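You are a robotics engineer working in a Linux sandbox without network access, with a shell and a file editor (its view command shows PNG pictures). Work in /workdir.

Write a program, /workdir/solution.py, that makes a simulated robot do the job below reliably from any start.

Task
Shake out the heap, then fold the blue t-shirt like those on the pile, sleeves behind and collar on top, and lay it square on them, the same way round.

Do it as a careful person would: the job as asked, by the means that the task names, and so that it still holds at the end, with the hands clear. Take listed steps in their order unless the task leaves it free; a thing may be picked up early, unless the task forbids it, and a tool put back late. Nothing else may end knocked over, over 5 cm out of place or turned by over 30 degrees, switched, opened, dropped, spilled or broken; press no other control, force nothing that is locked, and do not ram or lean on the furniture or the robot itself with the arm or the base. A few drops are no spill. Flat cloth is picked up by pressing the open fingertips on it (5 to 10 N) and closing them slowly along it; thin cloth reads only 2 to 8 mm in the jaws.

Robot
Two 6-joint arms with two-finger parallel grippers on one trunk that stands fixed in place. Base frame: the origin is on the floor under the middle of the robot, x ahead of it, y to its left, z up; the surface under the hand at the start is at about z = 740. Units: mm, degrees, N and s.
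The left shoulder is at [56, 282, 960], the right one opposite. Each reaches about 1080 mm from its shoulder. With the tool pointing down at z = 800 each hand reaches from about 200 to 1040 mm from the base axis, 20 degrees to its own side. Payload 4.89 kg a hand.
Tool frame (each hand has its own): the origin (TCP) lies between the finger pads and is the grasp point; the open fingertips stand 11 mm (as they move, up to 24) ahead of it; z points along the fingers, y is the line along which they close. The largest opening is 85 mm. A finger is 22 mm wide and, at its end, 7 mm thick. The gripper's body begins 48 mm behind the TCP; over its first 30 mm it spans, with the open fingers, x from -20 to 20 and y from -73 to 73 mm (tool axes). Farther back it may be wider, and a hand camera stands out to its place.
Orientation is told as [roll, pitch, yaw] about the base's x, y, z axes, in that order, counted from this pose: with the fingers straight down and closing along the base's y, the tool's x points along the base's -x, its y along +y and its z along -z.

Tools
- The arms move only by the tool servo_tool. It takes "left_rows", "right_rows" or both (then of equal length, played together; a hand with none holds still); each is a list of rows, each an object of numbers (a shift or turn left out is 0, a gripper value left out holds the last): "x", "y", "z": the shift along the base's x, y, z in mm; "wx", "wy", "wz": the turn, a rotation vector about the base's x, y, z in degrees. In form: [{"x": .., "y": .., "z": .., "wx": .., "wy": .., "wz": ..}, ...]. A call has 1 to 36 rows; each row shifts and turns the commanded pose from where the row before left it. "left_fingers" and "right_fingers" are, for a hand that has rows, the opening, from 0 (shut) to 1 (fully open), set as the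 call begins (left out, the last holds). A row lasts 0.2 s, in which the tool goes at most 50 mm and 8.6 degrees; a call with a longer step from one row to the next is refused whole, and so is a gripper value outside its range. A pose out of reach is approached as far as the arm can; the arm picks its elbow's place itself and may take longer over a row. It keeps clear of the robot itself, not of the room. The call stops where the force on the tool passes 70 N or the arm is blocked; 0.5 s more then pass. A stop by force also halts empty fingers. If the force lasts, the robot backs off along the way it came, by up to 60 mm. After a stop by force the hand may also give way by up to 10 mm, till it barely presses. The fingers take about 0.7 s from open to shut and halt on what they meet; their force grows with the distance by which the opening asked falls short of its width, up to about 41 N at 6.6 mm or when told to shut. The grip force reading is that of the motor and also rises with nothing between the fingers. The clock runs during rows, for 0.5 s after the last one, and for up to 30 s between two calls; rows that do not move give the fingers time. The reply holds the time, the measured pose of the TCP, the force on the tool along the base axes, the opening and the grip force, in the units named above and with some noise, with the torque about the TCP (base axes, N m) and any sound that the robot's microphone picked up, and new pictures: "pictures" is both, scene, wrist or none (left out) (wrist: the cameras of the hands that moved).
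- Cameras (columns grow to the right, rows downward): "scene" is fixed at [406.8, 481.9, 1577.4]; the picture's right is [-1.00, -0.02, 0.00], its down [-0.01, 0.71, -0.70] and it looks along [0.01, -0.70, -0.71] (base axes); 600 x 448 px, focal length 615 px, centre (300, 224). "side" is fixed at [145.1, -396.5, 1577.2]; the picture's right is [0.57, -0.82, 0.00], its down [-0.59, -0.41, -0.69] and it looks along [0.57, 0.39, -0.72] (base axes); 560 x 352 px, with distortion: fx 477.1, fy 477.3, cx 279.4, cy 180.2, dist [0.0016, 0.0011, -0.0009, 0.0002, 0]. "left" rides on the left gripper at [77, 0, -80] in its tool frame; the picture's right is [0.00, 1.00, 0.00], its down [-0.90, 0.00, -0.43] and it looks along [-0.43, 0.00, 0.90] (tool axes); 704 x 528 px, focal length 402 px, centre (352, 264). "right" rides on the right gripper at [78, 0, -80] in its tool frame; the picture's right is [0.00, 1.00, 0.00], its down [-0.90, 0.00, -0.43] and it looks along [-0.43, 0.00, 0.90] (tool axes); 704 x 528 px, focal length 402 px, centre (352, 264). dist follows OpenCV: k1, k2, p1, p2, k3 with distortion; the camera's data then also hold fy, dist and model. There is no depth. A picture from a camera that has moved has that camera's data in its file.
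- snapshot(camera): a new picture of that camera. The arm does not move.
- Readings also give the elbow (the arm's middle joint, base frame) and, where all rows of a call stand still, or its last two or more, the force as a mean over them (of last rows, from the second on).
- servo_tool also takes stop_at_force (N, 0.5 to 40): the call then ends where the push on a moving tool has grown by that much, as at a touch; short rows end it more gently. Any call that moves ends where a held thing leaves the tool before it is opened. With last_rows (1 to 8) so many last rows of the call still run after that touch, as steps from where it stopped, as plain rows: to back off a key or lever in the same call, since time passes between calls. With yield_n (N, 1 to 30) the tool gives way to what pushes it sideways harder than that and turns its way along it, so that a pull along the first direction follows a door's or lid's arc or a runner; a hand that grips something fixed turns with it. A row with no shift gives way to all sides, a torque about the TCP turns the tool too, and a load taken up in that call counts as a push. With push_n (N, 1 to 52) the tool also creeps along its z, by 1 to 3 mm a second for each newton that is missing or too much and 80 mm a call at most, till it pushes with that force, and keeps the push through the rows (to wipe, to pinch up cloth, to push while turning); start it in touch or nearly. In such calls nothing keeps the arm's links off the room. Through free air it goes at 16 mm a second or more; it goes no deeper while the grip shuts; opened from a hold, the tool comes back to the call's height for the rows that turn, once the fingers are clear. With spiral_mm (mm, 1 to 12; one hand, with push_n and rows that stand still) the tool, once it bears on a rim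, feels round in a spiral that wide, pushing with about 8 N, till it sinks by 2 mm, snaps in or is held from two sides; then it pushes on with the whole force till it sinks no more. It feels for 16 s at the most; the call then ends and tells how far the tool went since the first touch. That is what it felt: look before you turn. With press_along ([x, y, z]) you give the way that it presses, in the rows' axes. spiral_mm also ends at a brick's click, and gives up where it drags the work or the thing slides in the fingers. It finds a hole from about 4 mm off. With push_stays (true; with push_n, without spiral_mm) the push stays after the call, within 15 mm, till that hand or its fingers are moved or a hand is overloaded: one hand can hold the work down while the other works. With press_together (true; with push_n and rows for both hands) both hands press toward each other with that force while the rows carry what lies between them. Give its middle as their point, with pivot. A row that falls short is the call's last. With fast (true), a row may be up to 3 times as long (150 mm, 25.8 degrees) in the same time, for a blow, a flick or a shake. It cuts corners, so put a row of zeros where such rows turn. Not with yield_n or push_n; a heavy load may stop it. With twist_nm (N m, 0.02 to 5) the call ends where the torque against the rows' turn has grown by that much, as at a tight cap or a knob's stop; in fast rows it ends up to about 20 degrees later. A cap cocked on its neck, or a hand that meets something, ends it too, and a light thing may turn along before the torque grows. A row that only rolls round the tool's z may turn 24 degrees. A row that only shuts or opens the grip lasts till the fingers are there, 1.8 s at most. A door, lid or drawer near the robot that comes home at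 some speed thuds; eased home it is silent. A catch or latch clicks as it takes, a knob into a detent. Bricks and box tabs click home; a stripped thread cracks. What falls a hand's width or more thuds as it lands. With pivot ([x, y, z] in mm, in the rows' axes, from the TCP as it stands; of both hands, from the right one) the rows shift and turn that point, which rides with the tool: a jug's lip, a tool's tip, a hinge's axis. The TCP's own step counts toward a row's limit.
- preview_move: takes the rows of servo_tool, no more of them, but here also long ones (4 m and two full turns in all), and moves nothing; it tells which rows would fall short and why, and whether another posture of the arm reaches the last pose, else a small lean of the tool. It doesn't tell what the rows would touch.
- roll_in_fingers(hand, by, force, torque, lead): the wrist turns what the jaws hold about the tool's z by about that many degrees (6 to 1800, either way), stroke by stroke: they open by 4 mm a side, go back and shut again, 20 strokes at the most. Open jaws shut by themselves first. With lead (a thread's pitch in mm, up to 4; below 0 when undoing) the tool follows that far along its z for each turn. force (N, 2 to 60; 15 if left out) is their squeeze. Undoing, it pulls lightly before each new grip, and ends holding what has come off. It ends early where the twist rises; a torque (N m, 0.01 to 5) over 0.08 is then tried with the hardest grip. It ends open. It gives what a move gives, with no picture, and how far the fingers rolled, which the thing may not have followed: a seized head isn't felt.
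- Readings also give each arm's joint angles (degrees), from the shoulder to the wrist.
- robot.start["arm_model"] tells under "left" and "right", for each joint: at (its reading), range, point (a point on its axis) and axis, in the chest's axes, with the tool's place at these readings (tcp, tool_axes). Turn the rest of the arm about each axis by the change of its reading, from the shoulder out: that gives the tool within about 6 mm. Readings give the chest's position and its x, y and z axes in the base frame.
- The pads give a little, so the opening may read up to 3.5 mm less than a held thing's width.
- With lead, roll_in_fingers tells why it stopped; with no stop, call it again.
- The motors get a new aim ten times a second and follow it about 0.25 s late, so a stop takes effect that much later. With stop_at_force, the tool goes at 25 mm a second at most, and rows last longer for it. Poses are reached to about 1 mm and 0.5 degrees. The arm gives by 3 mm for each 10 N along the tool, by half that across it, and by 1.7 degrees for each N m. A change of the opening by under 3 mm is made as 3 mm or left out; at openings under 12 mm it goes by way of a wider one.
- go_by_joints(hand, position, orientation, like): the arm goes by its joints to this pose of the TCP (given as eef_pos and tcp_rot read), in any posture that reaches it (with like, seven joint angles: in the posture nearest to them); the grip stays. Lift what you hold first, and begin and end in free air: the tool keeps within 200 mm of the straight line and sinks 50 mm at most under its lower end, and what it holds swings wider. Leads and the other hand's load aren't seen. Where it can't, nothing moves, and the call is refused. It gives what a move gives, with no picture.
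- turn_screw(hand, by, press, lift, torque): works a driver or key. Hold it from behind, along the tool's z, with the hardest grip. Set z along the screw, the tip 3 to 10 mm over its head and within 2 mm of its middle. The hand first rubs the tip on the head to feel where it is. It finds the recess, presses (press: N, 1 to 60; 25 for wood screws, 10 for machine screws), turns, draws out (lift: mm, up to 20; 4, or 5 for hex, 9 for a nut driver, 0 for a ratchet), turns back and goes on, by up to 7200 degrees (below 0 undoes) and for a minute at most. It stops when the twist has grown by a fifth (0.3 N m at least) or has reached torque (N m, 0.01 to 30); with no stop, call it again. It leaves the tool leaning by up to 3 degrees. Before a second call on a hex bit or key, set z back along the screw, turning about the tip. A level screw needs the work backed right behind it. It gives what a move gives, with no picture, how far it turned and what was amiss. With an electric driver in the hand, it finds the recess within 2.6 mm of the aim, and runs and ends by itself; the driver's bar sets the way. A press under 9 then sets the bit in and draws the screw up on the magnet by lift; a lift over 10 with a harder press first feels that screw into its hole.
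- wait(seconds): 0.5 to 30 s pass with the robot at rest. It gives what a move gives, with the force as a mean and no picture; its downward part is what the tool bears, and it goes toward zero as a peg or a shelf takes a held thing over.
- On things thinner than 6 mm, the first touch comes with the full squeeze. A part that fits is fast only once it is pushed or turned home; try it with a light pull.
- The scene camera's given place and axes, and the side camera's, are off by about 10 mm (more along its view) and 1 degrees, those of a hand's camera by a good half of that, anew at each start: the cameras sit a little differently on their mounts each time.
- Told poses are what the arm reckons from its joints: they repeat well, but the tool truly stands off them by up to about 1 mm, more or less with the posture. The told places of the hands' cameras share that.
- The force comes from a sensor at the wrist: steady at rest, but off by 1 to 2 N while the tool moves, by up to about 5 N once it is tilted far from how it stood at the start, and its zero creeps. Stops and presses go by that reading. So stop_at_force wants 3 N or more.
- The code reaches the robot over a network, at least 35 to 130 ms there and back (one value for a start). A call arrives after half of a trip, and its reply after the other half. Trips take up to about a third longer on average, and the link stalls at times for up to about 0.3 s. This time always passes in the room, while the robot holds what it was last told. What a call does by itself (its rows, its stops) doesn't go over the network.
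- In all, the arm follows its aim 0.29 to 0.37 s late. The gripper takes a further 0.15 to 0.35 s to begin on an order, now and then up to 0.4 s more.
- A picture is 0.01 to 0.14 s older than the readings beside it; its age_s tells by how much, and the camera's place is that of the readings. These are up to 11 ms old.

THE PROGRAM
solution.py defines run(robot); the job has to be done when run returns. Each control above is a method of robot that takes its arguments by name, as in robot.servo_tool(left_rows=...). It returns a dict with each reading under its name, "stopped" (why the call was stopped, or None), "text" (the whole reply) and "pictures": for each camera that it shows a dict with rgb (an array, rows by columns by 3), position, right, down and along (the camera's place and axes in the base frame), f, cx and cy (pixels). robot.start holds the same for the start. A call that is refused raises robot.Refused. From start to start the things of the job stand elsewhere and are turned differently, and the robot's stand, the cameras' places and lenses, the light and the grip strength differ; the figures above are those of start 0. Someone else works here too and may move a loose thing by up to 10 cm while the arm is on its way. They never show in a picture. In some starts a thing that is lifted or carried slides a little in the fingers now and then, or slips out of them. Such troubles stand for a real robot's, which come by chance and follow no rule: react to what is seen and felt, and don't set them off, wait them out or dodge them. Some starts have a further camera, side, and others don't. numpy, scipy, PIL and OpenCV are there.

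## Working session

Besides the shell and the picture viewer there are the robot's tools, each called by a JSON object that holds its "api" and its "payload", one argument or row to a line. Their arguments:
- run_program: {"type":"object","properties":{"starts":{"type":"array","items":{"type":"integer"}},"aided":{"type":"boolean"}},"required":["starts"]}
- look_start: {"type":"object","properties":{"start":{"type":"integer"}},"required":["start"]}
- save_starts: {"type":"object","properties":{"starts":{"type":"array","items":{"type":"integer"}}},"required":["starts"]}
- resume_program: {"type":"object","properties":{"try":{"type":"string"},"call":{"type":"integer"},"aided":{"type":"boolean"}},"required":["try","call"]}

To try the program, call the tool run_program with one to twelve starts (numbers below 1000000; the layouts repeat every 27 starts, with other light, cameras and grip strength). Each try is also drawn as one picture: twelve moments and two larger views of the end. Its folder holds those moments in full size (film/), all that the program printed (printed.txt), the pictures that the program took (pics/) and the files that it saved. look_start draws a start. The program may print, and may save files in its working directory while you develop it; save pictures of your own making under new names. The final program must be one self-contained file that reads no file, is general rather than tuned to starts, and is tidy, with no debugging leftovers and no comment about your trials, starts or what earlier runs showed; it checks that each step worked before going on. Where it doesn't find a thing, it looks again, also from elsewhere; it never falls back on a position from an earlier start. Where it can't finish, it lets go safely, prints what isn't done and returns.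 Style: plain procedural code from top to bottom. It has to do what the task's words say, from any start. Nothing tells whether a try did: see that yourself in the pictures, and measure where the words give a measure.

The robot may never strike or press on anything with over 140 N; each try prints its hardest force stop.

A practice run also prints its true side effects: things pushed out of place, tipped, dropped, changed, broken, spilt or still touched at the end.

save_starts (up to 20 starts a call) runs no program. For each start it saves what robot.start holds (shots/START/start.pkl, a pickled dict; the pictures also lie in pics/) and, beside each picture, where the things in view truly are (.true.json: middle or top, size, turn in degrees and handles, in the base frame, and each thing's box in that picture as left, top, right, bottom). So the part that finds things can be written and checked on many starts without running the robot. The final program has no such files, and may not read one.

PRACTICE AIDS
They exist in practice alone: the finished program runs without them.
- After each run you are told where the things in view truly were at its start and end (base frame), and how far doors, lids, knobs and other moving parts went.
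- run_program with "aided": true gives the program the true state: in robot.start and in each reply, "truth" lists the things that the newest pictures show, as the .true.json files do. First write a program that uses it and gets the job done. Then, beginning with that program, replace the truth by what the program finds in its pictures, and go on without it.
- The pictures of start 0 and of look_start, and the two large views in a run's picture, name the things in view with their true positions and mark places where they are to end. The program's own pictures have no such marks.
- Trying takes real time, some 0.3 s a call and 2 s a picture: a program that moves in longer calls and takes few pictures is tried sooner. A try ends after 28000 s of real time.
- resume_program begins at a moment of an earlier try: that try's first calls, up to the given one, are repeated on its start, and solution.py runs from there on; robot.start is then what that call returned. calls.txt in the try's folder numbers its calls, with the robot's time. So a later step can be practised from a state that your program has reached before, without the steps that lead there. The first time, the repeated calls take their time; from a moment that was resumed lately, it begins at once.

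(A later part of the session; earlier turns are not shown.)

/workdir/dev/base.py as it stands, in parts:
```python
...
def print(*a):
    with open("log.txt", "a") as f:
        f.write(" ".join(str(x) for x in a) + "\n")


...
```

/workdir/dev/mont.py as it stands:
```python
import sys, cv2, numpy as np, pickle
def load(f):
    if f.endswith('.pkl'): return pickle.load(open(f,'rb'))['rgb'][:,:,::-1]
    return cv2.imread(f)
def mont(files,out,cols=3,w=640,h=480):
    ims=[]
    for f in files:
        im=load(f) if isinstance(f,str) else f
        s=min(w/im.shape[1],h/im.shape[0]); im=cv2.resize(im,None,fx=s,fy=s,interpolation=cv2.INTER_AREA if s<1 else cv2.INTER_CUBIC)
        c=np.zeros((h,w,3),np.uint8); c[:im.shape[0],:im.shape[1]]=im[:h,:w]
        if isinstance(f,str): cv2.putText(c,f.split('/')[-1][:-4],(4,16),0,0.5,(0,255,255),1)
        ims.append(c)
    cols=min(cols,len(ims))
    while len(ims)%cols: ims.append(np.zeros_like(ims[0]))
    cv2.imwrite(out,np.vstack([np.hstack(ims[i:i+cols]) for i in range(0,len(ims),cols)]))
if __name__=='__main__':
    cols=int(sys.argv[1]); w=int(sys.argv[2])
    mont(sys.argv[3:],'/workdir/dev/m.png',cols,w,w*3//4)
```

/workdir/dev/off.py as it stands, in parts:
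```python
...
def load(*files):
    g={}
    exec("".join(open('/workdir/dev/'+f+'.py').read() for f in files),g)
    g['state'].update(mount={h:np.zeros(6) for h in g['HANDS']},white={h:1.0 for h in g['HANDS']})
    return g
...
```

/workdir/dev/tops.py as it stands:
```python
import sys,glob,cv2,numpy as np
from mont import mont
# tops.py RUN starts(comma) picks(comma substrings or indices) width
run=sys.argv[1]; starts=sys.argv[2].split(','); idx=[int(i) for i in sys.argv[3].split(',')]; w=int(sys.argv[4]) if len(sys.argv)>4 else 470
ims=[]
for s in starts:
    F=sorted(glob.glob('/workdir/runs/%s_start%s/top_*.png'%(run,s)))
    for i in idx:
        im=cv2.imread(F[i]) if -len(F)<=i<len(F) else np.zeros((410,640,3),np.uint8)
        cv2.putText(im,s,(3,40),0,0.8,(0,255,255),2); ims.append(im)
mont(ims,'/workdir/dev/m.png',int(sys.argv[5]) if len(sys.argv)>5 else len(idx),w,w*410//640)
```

View /workdir/dev/m.png

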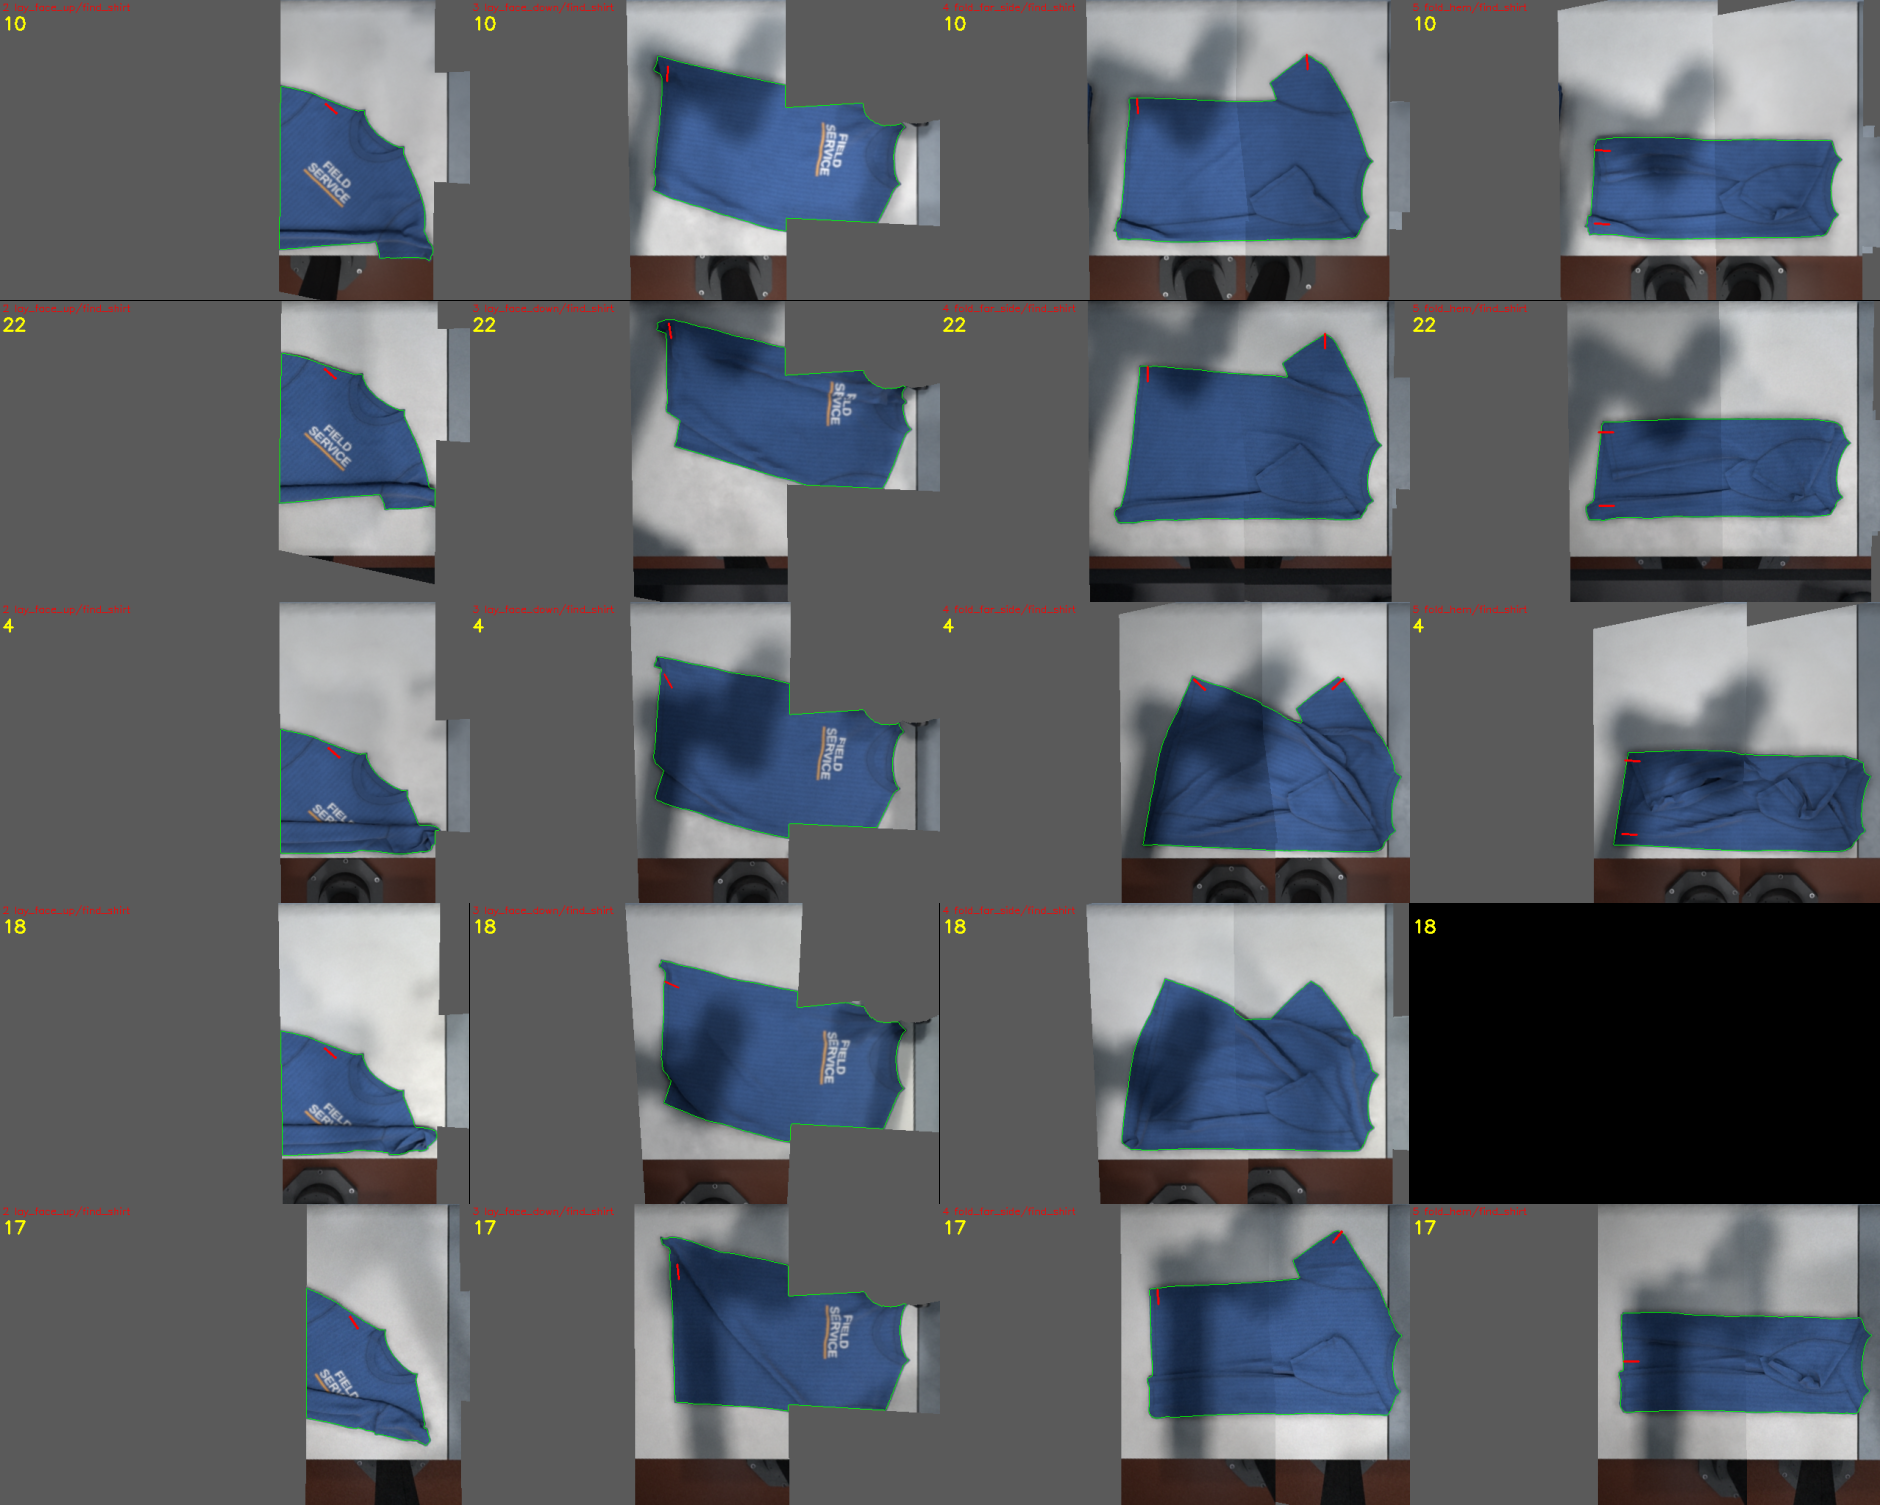

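```bash
cd /workdir/runs; for s in 034_start{10,22,17,4,18} 033_start{0,1,10,12,22,4}; do echo $s; grep -A2 -E "lay_face_down/pinch/pinch/(set_fingers|touch_down)" $s/log.txt | grep left | grep -v STOP| cut -c1-150; grep -A2 -E "lay_face_down t=" $s/log.txt | cut -c1-120 | tail -2; done
```

```text
034_start10
     left [896.5, 258.7, 765.9] [0.4, 0.2, -91.9] F [-0.5, 0.8, 1.7] w 44.4 0.2 [1.9, 62.5, 0.0, 49.8, 112.8, 90.2, -89.9]
     left [896.9, 258.8, 768.0] [0.5, 0.0, -91.8] F [0.6, -1.1, 7.0] w 7.1 20.9 [1.9, 62.4, 0.0, 49.8, 112.7, 90.0, -90.0]
     left [459.1, 293.7, 772.2] [27.2, 9.1, -90.9] F [1.7, -1.5, 5.0] w 6.4 18.4 [4.7, 29.2, 0.0, 150.3, 206.4, 99.8, -9
     right [459.6, -331.3, 771.0] [20.6, -7.3, -88.8] F [2.7, 3.8, 1.3] w 3.9 13.1 [-3.4, 23.7, 0.0, 150.1, 195.0, 95.2,
034_start22
     left [814.6, 251.1, 764.6] [-0.2, 0.1, -81.7] F [0.1, 0.9, 2.0] w 44.5 0.2 [2.6, 51.9, 0.0, 71.3, 123.1, 90.1, -79.1]
     left [814.3, 251.0, 766.8] [0.1, -0.2, -82.0] F [-1.1, 0.9, 6.7] w 5.2 17.1 [2.6, 51.6, 0.0, 71.7, 123.5, 89.9, -79.4]
     left [330.3, 294.4, 770.8] [-1.7, 18.4, -97.4] F [2.1, -2.8, 6.0] w 4.4 15.5 [13.6, 10.8, 0.0, 150.1, 157.0, 108.1,
     right [329.3, -331.2, 771.9] [-8.2, -13.2, -84.3] F [3.4, 2.5, 5.2] w 3.6 25.0 [2.4, 7.7, 0.0, 150.1, 150.1, 103.5,
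034_start17
     left [811.7, 529.8, 765.5] [0.0, 0.0, -85.2] F [-0.1, 0.3, 1.5] w 44.4 0.2 [-18.5, 50.2, 0.0, 74.8, 125.0, 90.0, -103.7]
     left [812.2, 529.8, 767.5] [0.4, 0.0, -85.2] F [-0.7, 0.3, 6.4] w 4.0 41.8 [-18.5, 50.0, 0.0, 75.0, 125.4, 89.9, -103.7]
     left [427.3, 508.8, 770.4] [12.6, -8.2, -87.9] F [2.1, 0.7, 3.5] w 3.5 42.1 [-44.5, 13.4, 0.0, 150.4, 167.8, 75.5, 
     right [428.8, -107.0, 770.0] [40.5, -0.1, -89.8] F [0.7, -0.6, -0.1] w 3.5 41.6 [35.1, 39.4, 0.0, 140.4, 214.8, 111
034_start4
     left [982.7, 356.1, 766.1] [3.5, -2.6, -60.2] F [0.7, -0.5, 1.9] w 44.0 0.3 [-4.6, 75.2, 0.0, 24.8, 104.3, 89.2, -64.7]
     left [982.4, 355.6, 766.9] [3.6, -2.5, -60.2] F [-1.9, -1.0, 7.2] w 3.0 6.1 [-4.5, 75.1, 0.0, 25.0, 104.5, 89.3, -64.6]
     left [524.5, 321.0, 769.7] [40.5, 0.2, -90.1] F [3.1, -1.9, -0.2] w 1.5 42.0 [-6.6, 42.1, 0.0, 147.8, 230.2, 85.8, 
     right [524.4, -305.8, 769.8] [40.5, -0.2, -90.3] F [0.2, 1.5, 1.4] w 3.3 41.7 [-3.4, 41.9, 0.0, 146.9, 229.3, 88.2,
034_start18
     left [1026.4, 193.7, 767.7] [4.3, -22.0, -24.9] F [0.8, 0.3, 1.7] w 44.0 0.6 [4.6, 78.5, 0.0, 24.9, 125.6, 86.6, -18.8]
     left [1026.8, 193.2, 767.9] [4.4, -22.0, -25.0] F [-0.1, -0.8, 6.9] w 2.0 42.6 [4.6, 78.7, 0.0, 24.6, 125.5, 86.7, -18.8]
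     left [574.0, 217.8, 769.0] [40.2, 0.2, -90.2] F [1.3, -1.1, 2.3] w 2.0 43.1 [10.4, 41.0, 0.0, 134.2, 214.9, 96.7, -
     right [573.1, -384.4, 769.6] [40.2, 0.1, -90.3] F [1.3, 3.3, 0.5] w 2.7 43.1 [-16.2, 40.6, 0.0, 142.6, 222.2, 79.7,
033_start0
     left [833.1, 191.6, 767.8] [-0.1, -0.2, -88.1] F [-0.4, -0.4, 6.4] w 4.5 8.8 [6.8, 55.8, 0.0, 63.0, 118.8, 89.8, -81.3]
033_start1
     left [835.7, 73.7, 768.3] [0.4, 0.0, -92.8] F [0.8, -0.4, 7.3] w 6.1 3.6 [15.0, 62.0, 0.0, 50.5, 112.9, 90.1, -77.8]
033_start10
033_start12
     left [919.2, 294.0, 766.6] [0.6, 0.0, -86.8] F [-1.1, 0.1, 7.8] w 4.3 7.3 [-0.5, 65.3, 0.0, 44.1, 110.0, 90.1, -87.4]
033_start22
033_start4
```

```bash
cd /workdir/runs; for s in 034_start{10,22,17,4,18,7} 033_start{0,1,10,12,22,4}; do echo $s; grep -A2 -E "pinch/pinch/set_fingers" $s/log.txt | grep -v "^--" | awk '/^#/{printf "\n  %-45s", $2; next} {for(i=1;i<=NF;i++) if($i=="w") printf "%s w=%s f=%s rot=%s%s%s | ", $1, $(i+1), $(i+2), $5,$6,$7}'; echo; done
```

```text
034_start10

  lift_by_tip/pinch/pinch/set_fingers          left w=85.1 f=0.0 rot=[0.1,11.8,-89.8] | right w=3.9 f=9.8 rot=[-0.1,-0.4,-27.1] | 
  lay_face_up/pinch/pinch/set_fingers          left w=2.3 f=43.0 rot=[-0.2,0.3,-90.0] | right w=3.9 f=13.5 rot=[0.4,-0.1,-43.3] | 
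  lay_face_down/pinch/pinch/set_fingers        left w=7.1 f=20.9 rot=[0.5,0.0,-91.8] | right w=3.9 f=13.2 rot=[0.0,0.0,-85.2] | 
  fold_far_side/pinch/pinch/set_fingers        left w=3.2 f=43.5 rot=[-0.1,-0.1,-89.1] | right w=3.7 f=43.1 rot=[0.0,-0.2,-89.3] | 
  fold_hem/pinch/pinch/set_fingers             left w=3.9 f=42.5 rot=[-0.6,3.5,-0.9] | right w=6.4 f=33.3 rot=[0.6,-3.2,-1.0] | 
  stack/lay_package/pinch/pinch/set_fingers    left w=7.6 f=32.7 rot=[-1.1,-4.0,1.2] | right w=7.6 f=19.3 rot=[0.7,4.1,1.0] | 
034_start22

  lift_by_tip/pinch/pinch/set_fingers          left w=85.2 f=0.0 rot=[0.2,12.2,-89.8] | right w=3.6 f=24.4 rot=[0.2,-0.1,-46.7] | 
  lay_face_up/pinch/pinch/set_fingers          left w=4.0 f=20.3 rot=[-3.9,0.4,-90.5] | right w=4.4 f=15.1 rot=[0.2,-0.3,-40.4] | 
  lay_face_down/pinch/pinch/set_fingers        left w=5.2 f=17.1 rot=[0.1,-0.2,-82.0] | right w=3.6 f=24.8 rot=[0.0,-0.1,-85.3] | 
  fold_far_side/pinch/pinch/set_fingers        left w=3.6 f=24.5 rot=[0.0,0.3,-89.6] | right w=3.2 f=24.7 rot=[-0.3,0.1,-89.7] | 
  fold_hem/pinch/pinch/set_fingers             left w=8.5 f=11.0 rot=[1.9,2.6,0.5] | right w=4.0 f=25.1 rot=[-0.2,-0.5,0.6] | 
  stack/lay_package/pinch/pinch/set_fingers    left w=6.8 f=24.5 rot=[-0.4,-3.6,-0.6] | right w=9.6 f=24.1 rot=[-0.3,4.6,-0.6] | 
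034_start17

  lift_by_tip/pinch/pinch/set_fingers          left w=85.1 f=0.0 rot=[-0.1,11.8,-90.0] | right w=3.3 f=41.9 rot=[0.1,-0.1,-10.8] | 
  lay_face_up/pinch/pinch/set_fingers          left w=4.0 f=12.5 rot=[0.5,0.0,-90.0] | right w=3.5 f=41.7 rot=[0.3,0.1,-54.3] | 
  lay_face_down/pinch/pinch/set_fingers        left w=4.0 f=41.8 rot=[0.4,0.0,-85.2] | right w=3.3 f=41.4 rot=[0.0,-0.1,-85.1] | 
  fold_far_side/pinch/pinch/set_fingers        left w=6.8 f=5.4 rot=[0.1,0.0,-89.6] | right w=3.3 f=41.9 rot=[-4.2,-10.2,50.6] | 
  fold_hem/pinch/pinch/set_fingers             left w=4.0 f=41.6 rot=[-0.1,-0.5,-1.5] | right w=85.1 f=0.1 rot=[-0.1,11.7,-89.9] | 
034_start4

  lift_by_tip/pinch/pinch/set_fingers          left w=85.1 f=0.1 rot=[1.3,12.7,-89.5] | right w=3.3 f=41.7 rot=[0.4,-0.1,-34.2] | 
  lay_face_up/pinch/pinch/set_fingers          left w=2.2 f=41.7 rot=[0.3,-0.2,-90.0] | right w=3.7 f=41.7 rot=[0.1,0.0,-42.2] | 
  lay_face_down/pinch/pinch/set_fingers        left w=3.0 f=6.1 rot=[3.6,-2.5,-60.2] | right w=3.3 f=42.1 rot=[0.0,0.0,-85.5] | 
  fold_far_side/pinch/pinch/set_fingers        left w=3.7 f=11.2 rot=[4.0,-7.5,-42.2] | right w=3.7 f=41.8 rot=[-4.2,-8.2,43.3] | 
  fold_hem/pinch/pinch/set_fingers             left w=2.2 f=42.1 rot=[1.5,3.0,-2.4] | right w=3.7 f=41.6 rot=[-1.1,-4.0,-2.1] | 
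  stack/lay_package/pinch/pinch/set_fingers    left w=3.7 f=42.0 rot=[-0.3,-3.5,-1.5] | right w=5.5 f=29.7 rot=[-0.2,4.2,-1.4] | 
034_start18

  lift_by_tip/pinch/pinch/set_fingers          left w=85.2 f=0.0 rot=[-0.2,11.8,-90.2] | right w=3.2 f=42.6 rot=[0.2,0.0,-51.2] | 
  lay_face_up/pinch/pinch/set_fingers          left w=2.4 f=42.8 rot=[0.3,-0.1,-90.1] | right w=3.2 f=42.7 rot=[0.4,-0.2,-41.8] | 
  lay_face_down/pinch/pinch/set_fingers        left w=2.0 f=42.6 rot=[4.4,-22.0,-25.0] | right w=3.2 f=42.4 rot=[0.1,-0.3,-85.0] | 
034_start7

  lift_by_tip/pinch/pinch/set_fingers          left w=85.2 f=0.1 rot=[-0.3,11.8,-90.0] | right w=3.6 f=26.2 rot=[0.5,0.1,-44.1] | 
033_start0

  lift_by_tip/pinch/pinch/set_fingers/servo    left w=85.2 f=0.2 rot=[0.1,11.6,-90.0] | right w=3.3 f=40.9 rot=[0.0,-0.1,-24.1] | 
  lay_face_up/pinch/pinch/set_fingers/servo    left w=3.3 f=9.2 rot=[-1.0,0.3,-89.9] | right w=3.9 f=40.1 rot=[0.2,0.1,-43.8] | 
  lay_face_down/pinch/pinch/set_fingers/servo  left w=4.5 f=8.8 rot=[-0.1,-0.2,-88.1] | right w=3.9 f=40.2 rot=[0.1,0.0,-85.1] | 
  fold_far_side/pinch/pinch/set_fingers/servo  left w=3.3 f=40.7 rot=[-0.3,-0.1,-91.3] | right w=3.9 f=14.6 rot=[0.0,0.1,-91.3] | 
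  fold_hem/pinch/pinch/set_fingers/servo       left w=7.2 f=29.6 rot=[-0.5,-0.3,-1.6] | right w=3.9 f=40.3 rot=[0.0,-0.2,-1.5] | 
033_start1

  lift_by_tip/pinch/pinch/set_fingers/servo    left w=85.1 f=0.0 rot=[-0.1,11.6,-90.0] | right w=3.6 f=25.9 rot=[0.2,-0.6,-29.8] | 
  lay_face_up/pinch/pinch/set_fingers/servo    left w=4.8 f=3.2 rot=[0.0,0.1,-90.2] | right w=7.6 f=3.9 rot=[0.4,-0.2,-41.9] | 
  lay_face_down/pinch/pinch/set_fingers/servo  left w=6.1 f=3.6 rot=[0.4,0.0,-92.8] | right w=3.6 f=26.2 rot=[-0.1,-0.2,-85.0] | 
  fold_far_side/pinch/pinch/set_fingers/servo  left w=6.1 f=7.8 rot=[0.0,0.0,-91.0] | right w=4.4 f=8.8 rot=[0.0,-0.1,-91.1] | 
  fold_hem/pinch/pinch/set_fingers/servo       left w=4.8 f=25.4 rot=[0.2,-0.6,-1.4] | right w=8.7 f=10.7 rot=[0.0,-0.4,-1.4] | 
033_start10

  lift_by_tip/pinch/pinch/set_fingers/servo    left w=85.1 f=0.0 rot=[0.1,11.9,-89.9] | right w=3.9 f=10.7 rot=[0.0,-0.3,-27.4] | 
  lay_face_up/pinch/pinch/set_fingers/servo    left w=2.8 f=43.0 rot=[-3.4,0.1,-90.0] | right w=3.2 f=42.9 rot=[0.1,-0.2,-52.3] | 
033_start12

  lift_by_tip/pinch/pinch/set_fingers/servo    left w=85.3 f=0.0 rot=[-0.2,11.7,-90.2] | right w=3.5 f=23.2 rot=[0.0,-0.1,-52.0] | 
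  lay_face_up/pinch/pinch/set_fingers/servo    left w=3.5 f=4.2 rot=[-0.7,-0.1,-90.3] | right w=4.1 f=23.0 rot=[0.2,0.0,-41.2] | 
  lay_face_down/pinch/pinch/set_fingers/servo  left w=4.3 f=7.3 rot=[0.6,0.0,-86.8] | right w=4.1 f=22.6 rot=[0.1,0.0,-85.1] | 
  fold_far_side/pinch/pinch/set_fingers/servo  left w=6.8 f=4.5 rot=[-0.1,0.1,-89.1] | right w=3.2 f=22.0 rot=[1.7,0.5,-88.9] | 
  fold_hem/pinch/pinch/set_fingers/servo       left w=5.9 f=11.6 rot=[-1.1,3.5,0.2] | right w=7.3 f=19.1 rot=[1.9,-3.5,0.3] | 
033_start22

  lift_by_tip/pinch/pinch/set_fingers/servo    left w=85.2 f=0.0 rot=[-0.2,11.5,-89.9] | right w=3.2 f=25.0 rot=[0.4,0.0,-46.7] | 
033_start4

  lift_by_tip/pinch/pinch/set_fingers/servo    left w=85.1 f=0.0 rot=[1.1,12.8,-89.9] | right w=3.3 f=42.0 rot=[0.3,0.0,-34.8] | 
```

```bash
cd /workdir/runs; ls | wc -l; grep -l -i -E "left the tool|slip" */log.txt */printed.txt */calls.txt 2>/dev/null | head -30; grep -h -o "STOP.\{0,100\}" */log.txt | sed 's/row [0-9]*/row/' | sort | uniq -c | sort -rn | head; grep -h "  text" */log.txt | cut -c1-150 | sed 's/[0-9.]\+/N/g' | sort | uniq -c | sort -rn | head -20; ls 034_start22; cat 034_start22/calls.txt | tail -45
```

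```text
75
016_start0/log.txt
033_start0/log.txt
033_start1/log.txt
033_start12/log.txt
033_start0/printed.txt
033_start1/printed.txt
033_start12/printed.txt
     51 STOP stopped in row (left hand): the force on the tool changed by as much as was asked; the c
     47 STOP stopped in row (right hand): the force on the tool changed by as much as was asked; the 
      3 STOP stopped in row (left hand): the held thing left the tool; the commanded pose is now the 
      1 STOP stopped in row (left hand): the force on the tool passed its limit at 70 N (the reading
      2      text stopped in row N (right hand): the force on the tool changed by as much as was asked; the commanded pose now lies on the row's line, as far 
      2      text stopped in row N (left hand): the force on the tool changed by as much as was asked; the commanded pose now lies on the row's line, as far a
      1      text stops so far: N, the hardest at N N
calls.txt
film
film.png
log.txt
pics
printed.txt
solution.py
top_00.png
top_01.png
top_02.png
top_03.png
top_04.png
top_05.png
top_06.png
top_07.png
top_08.png
top_09.png
top_10.png
top_11.png
v_001_left.pkl
v_002_right.pkl
v_003_left.pkl
v_004_right.pkl
v_005_left.pkl
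v_006_right.pkl
v_007_left.pkl
v_008_right.pkl
v_009_left.pkl
v_010_right.pkl
v_011_left.pkl
v_012_right.pkl
v_013_left.pkl
v_014_right.pkl
v_015_left.pkl
v_016_right.pkl
v_017_right.pkl
v_018_left.pkl
v_019_left.pkl
v_020_right.pkl
v_021_right.pkl
v_022_left.pkl
v_023_left.pkl
v_024_left.pkl
v_025_right.pkl
v_026_left.pkl
v_027_right.pkl
v_028_left.pkl
v_029_right.pkl
v_030_left.pkl
v_031_right.pkl
v_032_left.pkl
v_033_right.pkl
v_034_left.pkl
v_035_left.pkl
v_036_left.pkl
v_037_right.pkl
v_038_left.pkl
v_039_right.pkl
v_040_left.pkl
v_041_left.pkl
v_042_left.pkl
99 197.5 s servo_tool
100 203.2 s servo_tool
101 205.0 s servo_tool
102 206.1 s servo_tool
103 207.3 s servo_tool
104 210.7 s servo_tool
105 210.8 s snapshot
106 210.9 s snapshot
107 214.8 s servo_tool
108 215.0 s snapshot
109 218.6 s servo_tool
110 220.4 s servo_tool
111 221.6 s servo_tool
112 228.8 s servo_tool
113 230.2 s servo_tool
114 233.0 s servo_tool
115 233.1 s snapshot
116 235.8 s servo_tool
117 235.9 s snapshot
118 236.1 s snapshot
119 240.1 s servo_tool
120 240.2 s snapshot
121 240.3 s snapshot
122 241.8 s servo_tool
123 244.1 s servo_tool
124 246.5 s servo_tool
125 249.9 s servo_tool
126 258.9 s servo_tool
127 260.4 s servo_tool
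128 265.8 s servo_tool
129 269.1 s servo_tool
130 270.5 s servo_tool
131 271.6 s servo_tool
132 275.6 s servo_tool
133 278.0 s servo_tool
134 278.1 s snapshot
135 282.3 s servo_tool
136 284.0 s servo_tool
137 285.0 s servo_tool
138 291.7 s servo_tool
139 293.5 s servo_tool
140 296.2 s servo_tool
141 296.3 s snapshot
142 299.5 s servo_tool
143 299.7 s snapshot
```

```bash
cd /workdir/runs; grep -A8 -E "lay_face_down/pinch/pinch/set_fingers" 034_start4/log.txt 034_start22/log.txt 034_start10/log.txt -h | cut -c1-130; cat ../dev/fake.py; cat ../dev/ed.py
```

```text
#67 lay_face_down/pinch/pinch/set_fingers t=132.2 real=606 
     left [982.4, 355.6, 766.9] [3.6, -2.5, -60.2] F [-1.9, -1.0, 7.2] w 3.0 6.1 [-4.5, 75.1, 0.0, 25.0, 104.5, 89.3, -64.6]
     right [899.6, -237.3, 773.2] [0.0, 0.0, -85.5] F [-0.5, 0.4, 0.4] w 3.3 42.1 [3.3, 63.5, 0.0, 46.5, 110.0, 90.0, 88.8]
#68 lay_face_down/raise_and_stretch t=136.3 real=630 
     left [760.7, 267.3, 1326.0] [13.7, -2.4, -90.1] F [0.2, -0.2, -0.4] w 1.9 34.7 [0.8, 30.9, 0.0, 26.3, 70.9, 87.9, -88.8]
     right [760.4, -286.7, 1329.4] [13.1, 2.0, -89.9] F [-0.3, 0.6, -1.0] w 3.3 42.2 [-0.8, 31.4, 0.0, 24.4, 68.9, 87.8, 89.6]
#69 lay_face_down/raise_and_stretch t=139.1 real=644 STOP stopped in row 2 (right hand): the force on the tool changed by as much 
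     left [760.7, 308.1, 1326.1] [13.6, -2.3, -90.1] F [0.3, -2.8, -0.4] w 1.9 41.4 [-2.8, 29.2, 0.0, 28.9, 71.7, 87.0, -92.3]
     right [760.0, -327.3, 1329.5] [13.1, 2.1, -89.8] F [-0.1, 2.0, -1.0] w 3.3 41.5 [-4.5, 29.7, 0.0, 27.3, 69.9, 86.9, 85.9]
--
#67 lay_face_down/pinch/pinch/set_fingers t=130.3 real=580 
     left [814.3, 251.0, 766.8] [0.1, -0.2, -82.0] F [-1.1, 0.9, 6.7] w 5.2 17.1 [2.6, 51.6, 0.0, 71.7, 123.5, 89.9, -79.4]
     right [698.5, -336.9, 772.3] [0.0, -0.1, -85.3] F [0.5, -0.1, 0.7] w 3.6 24.8 [-4.6, 37.5, 0.0, 98.7, 136.2, 90.1, 80.7]
#68 lay_face_down/raise_and_stretch t=134.2 real=606 
     left [698.5, 242.7, 1326.3] [5.4, -0.8, -89.8] F [0.3, 0.0, -0.8] w 4.8 15.6 [3.7, 29.0, 0.0, 25.8, 60.2, 89.6, -86.0]
     right [698.3, -312.4, 1330.3] [3.1, 0.2, -89.8] F [0.6, -0.2, -0.2] w 3.6 24.6 [-2.5, 29.1, 0.0, 24.1, 56.3, 89.7, 87.3]
#69 lay_face_down/raise_and_stretch t=136.8 real=618 STOP stopped in row 2 (left hand): the force on the tool changed by as much a
     left [699.2, 281.8, 1326.6] [5.6, -0.9, -89.8] F [-0.8, -2.3, -0.3] w 4.8 16.2 [0.1, 26.6, 0.0, 29.7, 61.8, 89.2, -89.6]
     right [698.8, -352.0, 1329.7] [3.2, 0.3, -89.8] F [0.0, 2.5, -0.7] w 3.6 25.0 [-6.2, 27.6, 0.0, 26.5, 57.3, 89.3, 83.6]
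--
#67 lay_face_down/pinch/pinch/set_fingers t=141.9 real=675 
     left [896.9, 258.8, 768.0] [0.5, 0.0, -91.8] F [0.6, -1.1, 7.0] w 7.1 20.9 [1.9, 62.4, 0.0, 49.8, 112.7, 90.0, -90.0]
     right [798.7, -336.4, 772.9] [0.0, 0.0, -85.2] F [0.2, 0.8, 0.6] w 3.9 13.2 [-3.9, 47.8, 0.0, 78.4, 126.1, 90.0, 81.3]
#68 lay_face_down/raise_and_stretch t=145.7 real=700 
     left [759.9, 246.8, 1326.3] [14.0, -2.8, -90.5] F [0.2, 0.6, 0.2] w 6.9 19.8 [2.4, 31.6, 0.0, 25.2, 70.8, 87.7, -87.5]
     right [760.9, -311.9, 1329.1] [12.4, 1.1, -89.7] F [1.0, 1.2, -0.7] w 3.9 12.9 [-2.7, 31.6, 0.0, 23.8, 67.7, 88.3, 87.3]
#69 lay_face_down/raise_and_stretch t=148.2 real=713 STOP stopped in row 2 (left hand): the force on the tool changed by as much a
     left [759.2, 282.9, 1326.0] [14.0, -3.0, -90.6] F [0.5, -1.7, -0.6] w 6.9 20.0 [-0.9, 29.4, 0.0, 28.9, 72.2, 86.7, -90.7]
     right [760.2, -348.9, 1329.8] [12.3, 1.3, -89.6] F [0.9, 3.5, -1.2] w 3.9 12.6 [-6.1, 30.3, 0.0, 25.9, 68.3, 87.3, 83.9]
"""Kinematic stand-in for dry runs of the motion code."""
import sys, numpy as np, os
from scipy.spatial.transform import Rotation as Rot
DOWN = np.diag([-1.0, 1.0, -1.0]); M = np.diag([1.0, -1, 1])
def roll(h, p, R):
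    if h == "right": p, R = M @ p, M @ R @ M
    a = R[:, 2]; w = p - 242 * a - [60, 420, 960]
    out = np.sqrt(max(w[0] ** 2 + w[1] ** 2 - 134 ** 2, 1)); sw = np.arctan2(w[1], w[0]) + np.arctan2(134, out)
    side = np.array([-np.sin(sw), np.cos(sw), 0]); link = np.cross(a, side); link /= np.linalg.norm(link)
    return np.degrees(np.arctan2(np.cross(link, R[:, 0]) @ a, -link @ R[:, 0])), np.degrees(np.arccos(a @ side))
class Fake:
    class Refused(Exception): pass
    def __init__(s, g, L=(600, 270, 1050), R=(600, -270, 1050), loud=False):
        s.p = {"left": np.array(L, float), "right": np.array(R, float)}; s.R = {h: DOWN.copy() for h in s.p}; s.w = {h: 85.0 for h in s.p}; s.t = 0; s.g = g; s.loud = loud
        s.start = s.read(); s.floor = 767; s.taut = 770
    def read(s, stopped=None):
        r = dict(time_s=s.t, stopped=stopped, text="", pictures={})
        for h in s.p:
            r[h + "_eef_pos"] = s.p[h].round(1).tolist(); r[h + "_tcp_rot"] = Rot.from_matrix(s.R[h] @ DOWN).as_euler("xyz", degrees=True).round(2).tolist()
            r[h + "_contact_force"] = [0, 0, 0]; r[h + "_gripper_width"] = s.w[h]; r[h + "_finger_force"] = 0
        return r
    def wait(s, seconds): s.t += seconds; return s.read()
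    def servo_tool(s, **a):
        import inspect
        n = max(len(a.get(h + "_rows", [])) for h in s.p); assert 1 <= n <= 36
        worst = np.array([0, 999, 999, 0, 0, 0, 0.]); stopped = None
        for h in s.p:
            if h + "_fingers" in a: s.w[h] = max(4, 85 * a[h + "_fingers"])
        for i in range(n):
            for h in s.p:
                if h + "_rows" in a:
                    r = a[h + "_rows"][i]; d = np.array([r.get(k, 0) for k in "xyz"]); w = np.array([r.get("w" + k, 0) for k in "xyz"])
                    k = 3 if a.get("fast") else 1
                    assert np.linalg.norm(d) <= 50 * k and np.linalg.norm(w) <= 8.6 * k
                    s.p[h] = s.p[h] + d; s.R[h] = Rot.from_rotvec(w, degrees=True).as_matrix() @ s.R[h]
                    if "stop_at_force" in a and d[2] < -5 and s.p[h][2] < s.floor: s.p[h][2] = s.floor; stopped = "changed by as much"
            if a.get("stop_at_force", 9) < 4 and np.linalg.norm(s.p["left"] - s.p["right"]) > s.taut:
                e = s.p["left"] - s.p["right"]; e *= (1 - s.taut / np.linalg.norm(e)) / 2; s.p["left"] -= e; s.p["right"] += e; stopped = "changed by as much"
            q = {h: s.g["posture"](h, s.p[h], s.R[h]) for h in s.p}; ro = {h: roll(h, s.p[h], s.R[h]) for h in s.p}
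            worst = np.array([max(worst[0], *(q[h][0] for h in q)), min(worst[1], *(q[h][0] for h in q)), min(worst[2], s.g["gaps"](q["left"][1], q["right"][1]).min()), max(worst[3], *(abs(ro[h][0]) for h in q)),
                              max(worst[4], *(abs(ro[h][1] - 90) for h in q)), max(worst[5], *(s.g["overreach"](*q[h])[3:5].max() for h in q)), max(worst[6], *(s.g["overreach"](*q[h])[2] for h in q))])
            s.t += 0.2
            if stopped: break
        s.t += 0.5
        r = s.read(stopped)
        bad = [k for k, b in zip("far near gap roll flat wall low".split(), [worst[0] > 810, worst[1] < 185, worst[2] < 98, worst[3] > 170, worst[4] > 75, worst[5] > 12, worst[6] > 12]) if b]
        if bad or s.loud:
            print("  %5.1f n=%2d" % (s.t, n), "/".join(f.function for f in inspect.stack(0)[2:6][::-1]), worst.round().astype(int).tolist(), *(str(np.round(r[h + k]).astype(int).tolist()) for h in s.p for k in ("_eef_pos", "_tcp_rot")), *bad)
        return r
class Ed:
    def __init__(s,f): s.f=f; s.s=open(f).read()
    def rep(s,a,b):
        assert s.s.count(a)==1,(s.s.count(a),a)
        s.s=s.s.replace(a,b); s.save()
    def between(s,a,b,new):
        i=s.s.index(a); j=s.s.index(b,i+1); s.s=s.s[:i]+new+s.s[j:]; s.save()
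    def save(s): open(s.f,'w').write(s.s)
```

```bash
cd /workdir/dev; python3 - <<'E'
import pickle,glob,json
for s in (22,4):
    F=sorted(glob.glob('/workdir/runs/034_start%d/v_*.pkl'%s))
    for f in F[35:]:
        p=pickle.load(open(f,'rb')); print(f[-16:],p['where'])
        if 'find_pile' in p['where']:
            for t in p['truth']:
                if 'shirt' in t['name'] or 'pile' in t['name']: print('   ',json.dumps(t)[:900])
E
grep BOX ../runs/034_start{22,4}/log.txt -h; python3 tops.py 034 22,4 6,8,10,11 470
```

```text
2/v_036_left.pkl stack/find_package/find_shirt/look
/v_037_right.pkl stack/find_package/find_shirt/look
2/v_038_left.pkl stack/lay_package/pinch/pinch/check_unmoved
/v_039_right.pkl stack/lay_package/pinch/pinch/check_unmoved
2/v_040_left.pkl stack/find_pile/look
    {"name": "blue t-shirt", "centre": [609.0, 188.0, 794.0], "corners": [[462.0, 321.0, 797.0], [445.0, 61.0, 800.0], [806.0, 87.0, 799.0], [761.0, 328.0, 782.0]], "top_z": 821.0, "own_corners": [[749.0, 287.0, 796.0], [713.0, 146.0, 795.0], [721.0, 206.0, 788.0], [669.0, 205.0, 798.0]], "lies_open": 0.29, "neck": [788.0, 199.0, 781.0]}
2/v_041_left.pkl stack/push_pile/find_pile/look
    {"name": "blue t-shirt", "centre": [574.0, 499.0, 793.0], "corners": [[366.0, 500.0, 800.0], [657.0, 298.0, 794.0], [781.0, 514.0, 781.0], [543.0, 696.0, 797.0]], "top_z": 821.0, "own_corners": [[745.0, 490.0, 795.0], [629.0, 402.0, 795.0], [673.0, 444.0, 788.0], [630.0, 476.0, 799.0]], "lies_open": 0.29, "neck": [722.0, 397.0, 781.0]}
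2/v_042_left.pkl stack/push_pile/find_pile/look
    {"name": "blue t-shirt", "centre": [574.0, 499.0, 793.0], "corners": [[366.0, 500.0, 800.0], [657.0, 298.0, 794.0], [781.0, 514.0, 781.0], [543.0, 696.0, 797.0]], "top_z": 821.0, "own_corners": [[745.0, 490.0, 795.0], [629.0, 402.0, 795.0], [673.0, 444.0, 788.0], [630.0, 476.0, 799.0]], "lies_open": 0.29, "neck": [722.0, 397.0, 781.0]}
4/v_036_left.pkl stack/find_package/find_shirt/look
/v_037_right.pkl stack/find_package/find_shirt/look
4/v_038_left.pkl stack/lay_package/pinch/pinch/check_unmoved
/v_039_right.pkl stack/lay_package/pinch/pinch/check_unmoved
4/v_040_left.pkl stack/find_pile/look
    {"name": "blue t-shirt", "centre": [700.0, 277.0, 796.0], "corners": [[538.0, 182.0, 790.0], [901.0, 163.0, 774.0], [910.0, 361.0, 784.0], [544.0, 434.0, 802.0]], "top_z": 833.0, "own_corners": [[785.0, 323.0, 781.0], [741.0, 240.0, 800.0], [838.0, 244.0, 782.0], [781.0, 265.0, 785.0]], "lies_open": 0.3, "neck": [910.0, 284.0, 754.0]}
4/v_041_left.pkl stack/push_pile/find_pile/look
    {"name": "blue t-shirt", "centre": [754.0, 633.0, 795.0], "corners": [[596.0, 532.0, 791.0], [960.0, 526.0, 774.0], [961.0, 725.0, 778.0], [602.0, 794.0, 802.0]], "top_z": 832.0, "own_corners": [[837.0, 682.0, 781.0], [796.0, 598.0, 799.0], [893.0, 606.0, 782.0], [835.0, 624.0, 785.0]], "lies_open": 0.31, "neck": [960.0, 648.0, 749.0]}
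BOX find_pile foot [234.4, 548.7] mid [409.2, 549.5] axis 0.3 w 270 l 350
BOX fold_hem foot [437.3, 287.5] mid [441.1, -56.6] axis -89.4 w 265 l 688
BOX stack/find_package foot [446.7, -30.3] mid [444.6, -209.2] axis -90.7 w 271 l 358
BOX stack/find_pile foot [234.5, 548.7] mid [409.4, 549.4] axis 0.2 w 270 l 350
BOX stack/draw_pile/find_pile foot [443.8, 192.5] mid [618.5, 193.1] axis 0.2 w 269 l 350
BOX stack/find_package foot [446.8, -30.5] mid [444.6, -209.3] axis -90.7 w 271 l 358
BOX stack/find_pile foot [444.1, 192.5] mid [625.8, 193.8] axis 0.4 w 290 l 363
BOX stack/push_pile/find_pile foot [428.9, 590.6] mid [585.2, 495.0] axis -31.5 w 303 l 367
BOX find_pile foot [614.0, 663.4] mid [788.5, 655.2] axis -2.7 w 270 l 349
BOX fold_hem foot [666.0, 321.3] mid [653.1, -16.0] axis -92.2 w 261 l 675
BOX stack/find_package foot [655.6, 9.3] mid [650.5, -172.5] axis -91.6 w 275 l 364
BOX stack/find_pile foot [614.1, 663.4] mid [788.5, 655.4] axis -2.6 w 269 l 349
BOX stack/draw_pile/find_pile foot [524.5, 308.1] mid [699.1, 301.3] axis -2.2 w 270 l 349
BOX stack/find_package foot [655.4, 9.1] mid [650.4, -172.1] axis -91.6 w 274 l 363
BOX stack/find_pile foot [525.7, 314.6] mid [718.3, 295.8] axis -5.6 w 284 l 387
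BOX stack/push_pile/find_pile foot [578.0, 664.9] mid [770.9, 653.3] axis -3.4 w 284 l 386
```

View /workdir/dev/m.png

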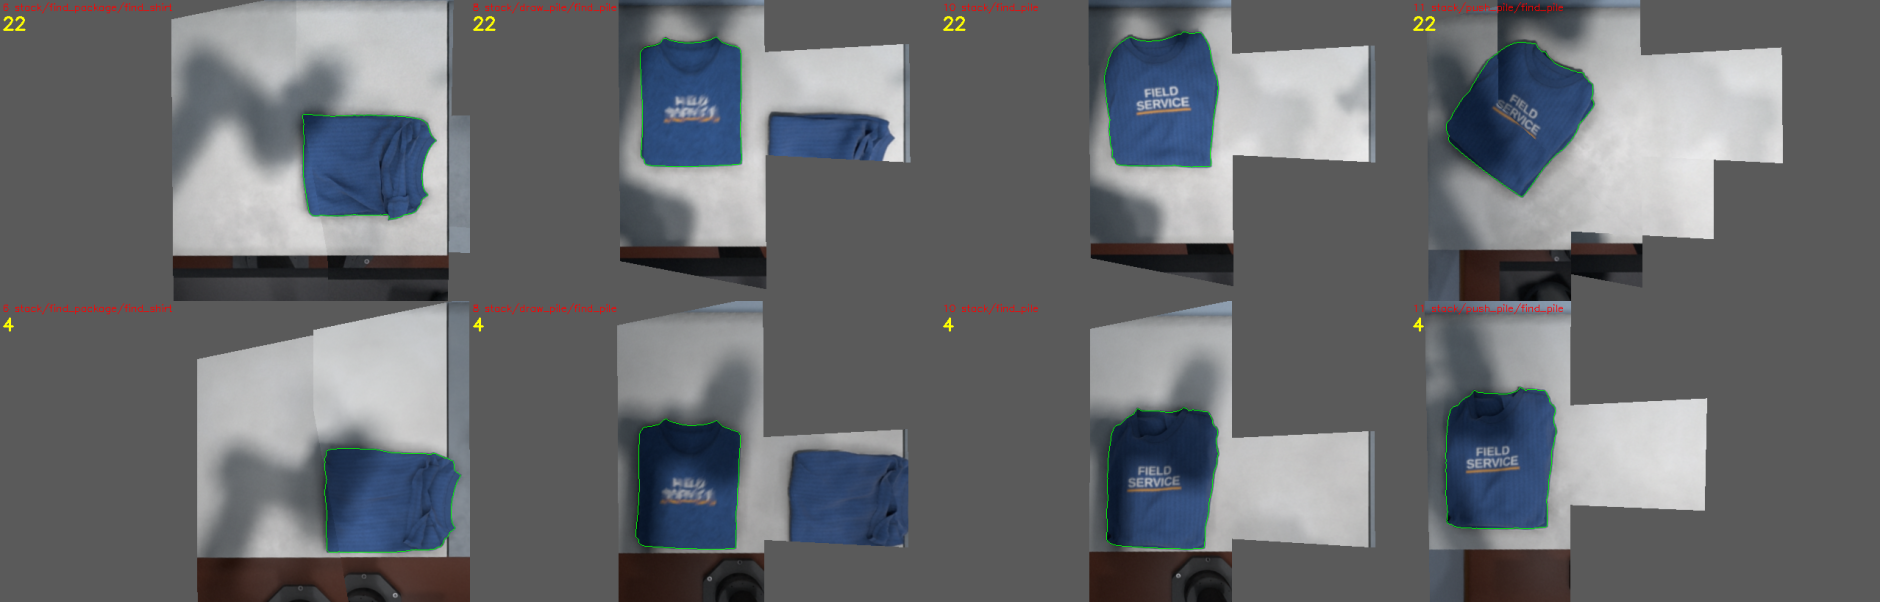

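```bash
cd /workdir/dev; ls ../runs/034_start22/film; python3 - <<'E'
import pickle,glob,cv2,numpy as np
from mont import mont
ims=[]
for s,ks in ((22,(31,32,36,37,38,40)),(10,(30,31,32,37,38,39))):
    for k in ks:
        f=glob.glob('/workdir/runs/034_start%d/v_%03d*.pkl'%(s,k))[0]
        p=pickle.load(open(f,'rb')); im=np.ascontiguousarray(p['rgb'][...,::-1]); cv2.putText(im,'%d %d %s'%(s,k,p['where'][:30]),(5,20),0,0.7,(0,0,255),2); ims.append(im)
        print(s,k,p['where'],[(t['top_z']) for t in p['truth'] if 'own_corners' in t])
mont(ims,'m.png',3,620,465)
E
```

```text
00_0s.png
01_21s.png
02_44s.png
03_66s.png
04_87s.png
05_107s.png
06_124s.png
07_147s.png
08_175s.png
09_211s.png
10_259s.png
11_300s.png
22 31 fold_hem/pinch/pinch/check_unmoved [779.0]
22 32 stack/find_package/find_shirt/look [793.0]
22 36 stack/find_package/find_shirt/look [793.0]
22 37 stack/find_package/find_shirt/look [793.0]
22 38 stack/lay_package/pinch/pinch/check_unmoved [793.0]
22 40 stack/find_pile/look [821.0]
10 30 fold_hem/pinch/pinch/check_unmoved [771.0]
10 31 fold_hem/pinch/pinch/check_unmoved [771.0]
10 32 stack/find_package/find_shirt/look [795.0]
10 37 stack/find_package/find_shirt/look [795.0]
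10 38 stack/lay_package/pinch/pinch/check_unmoved [795.0]
10 39 stack/lay_package/pinch/pinch/check_unmoved [795.0]
```

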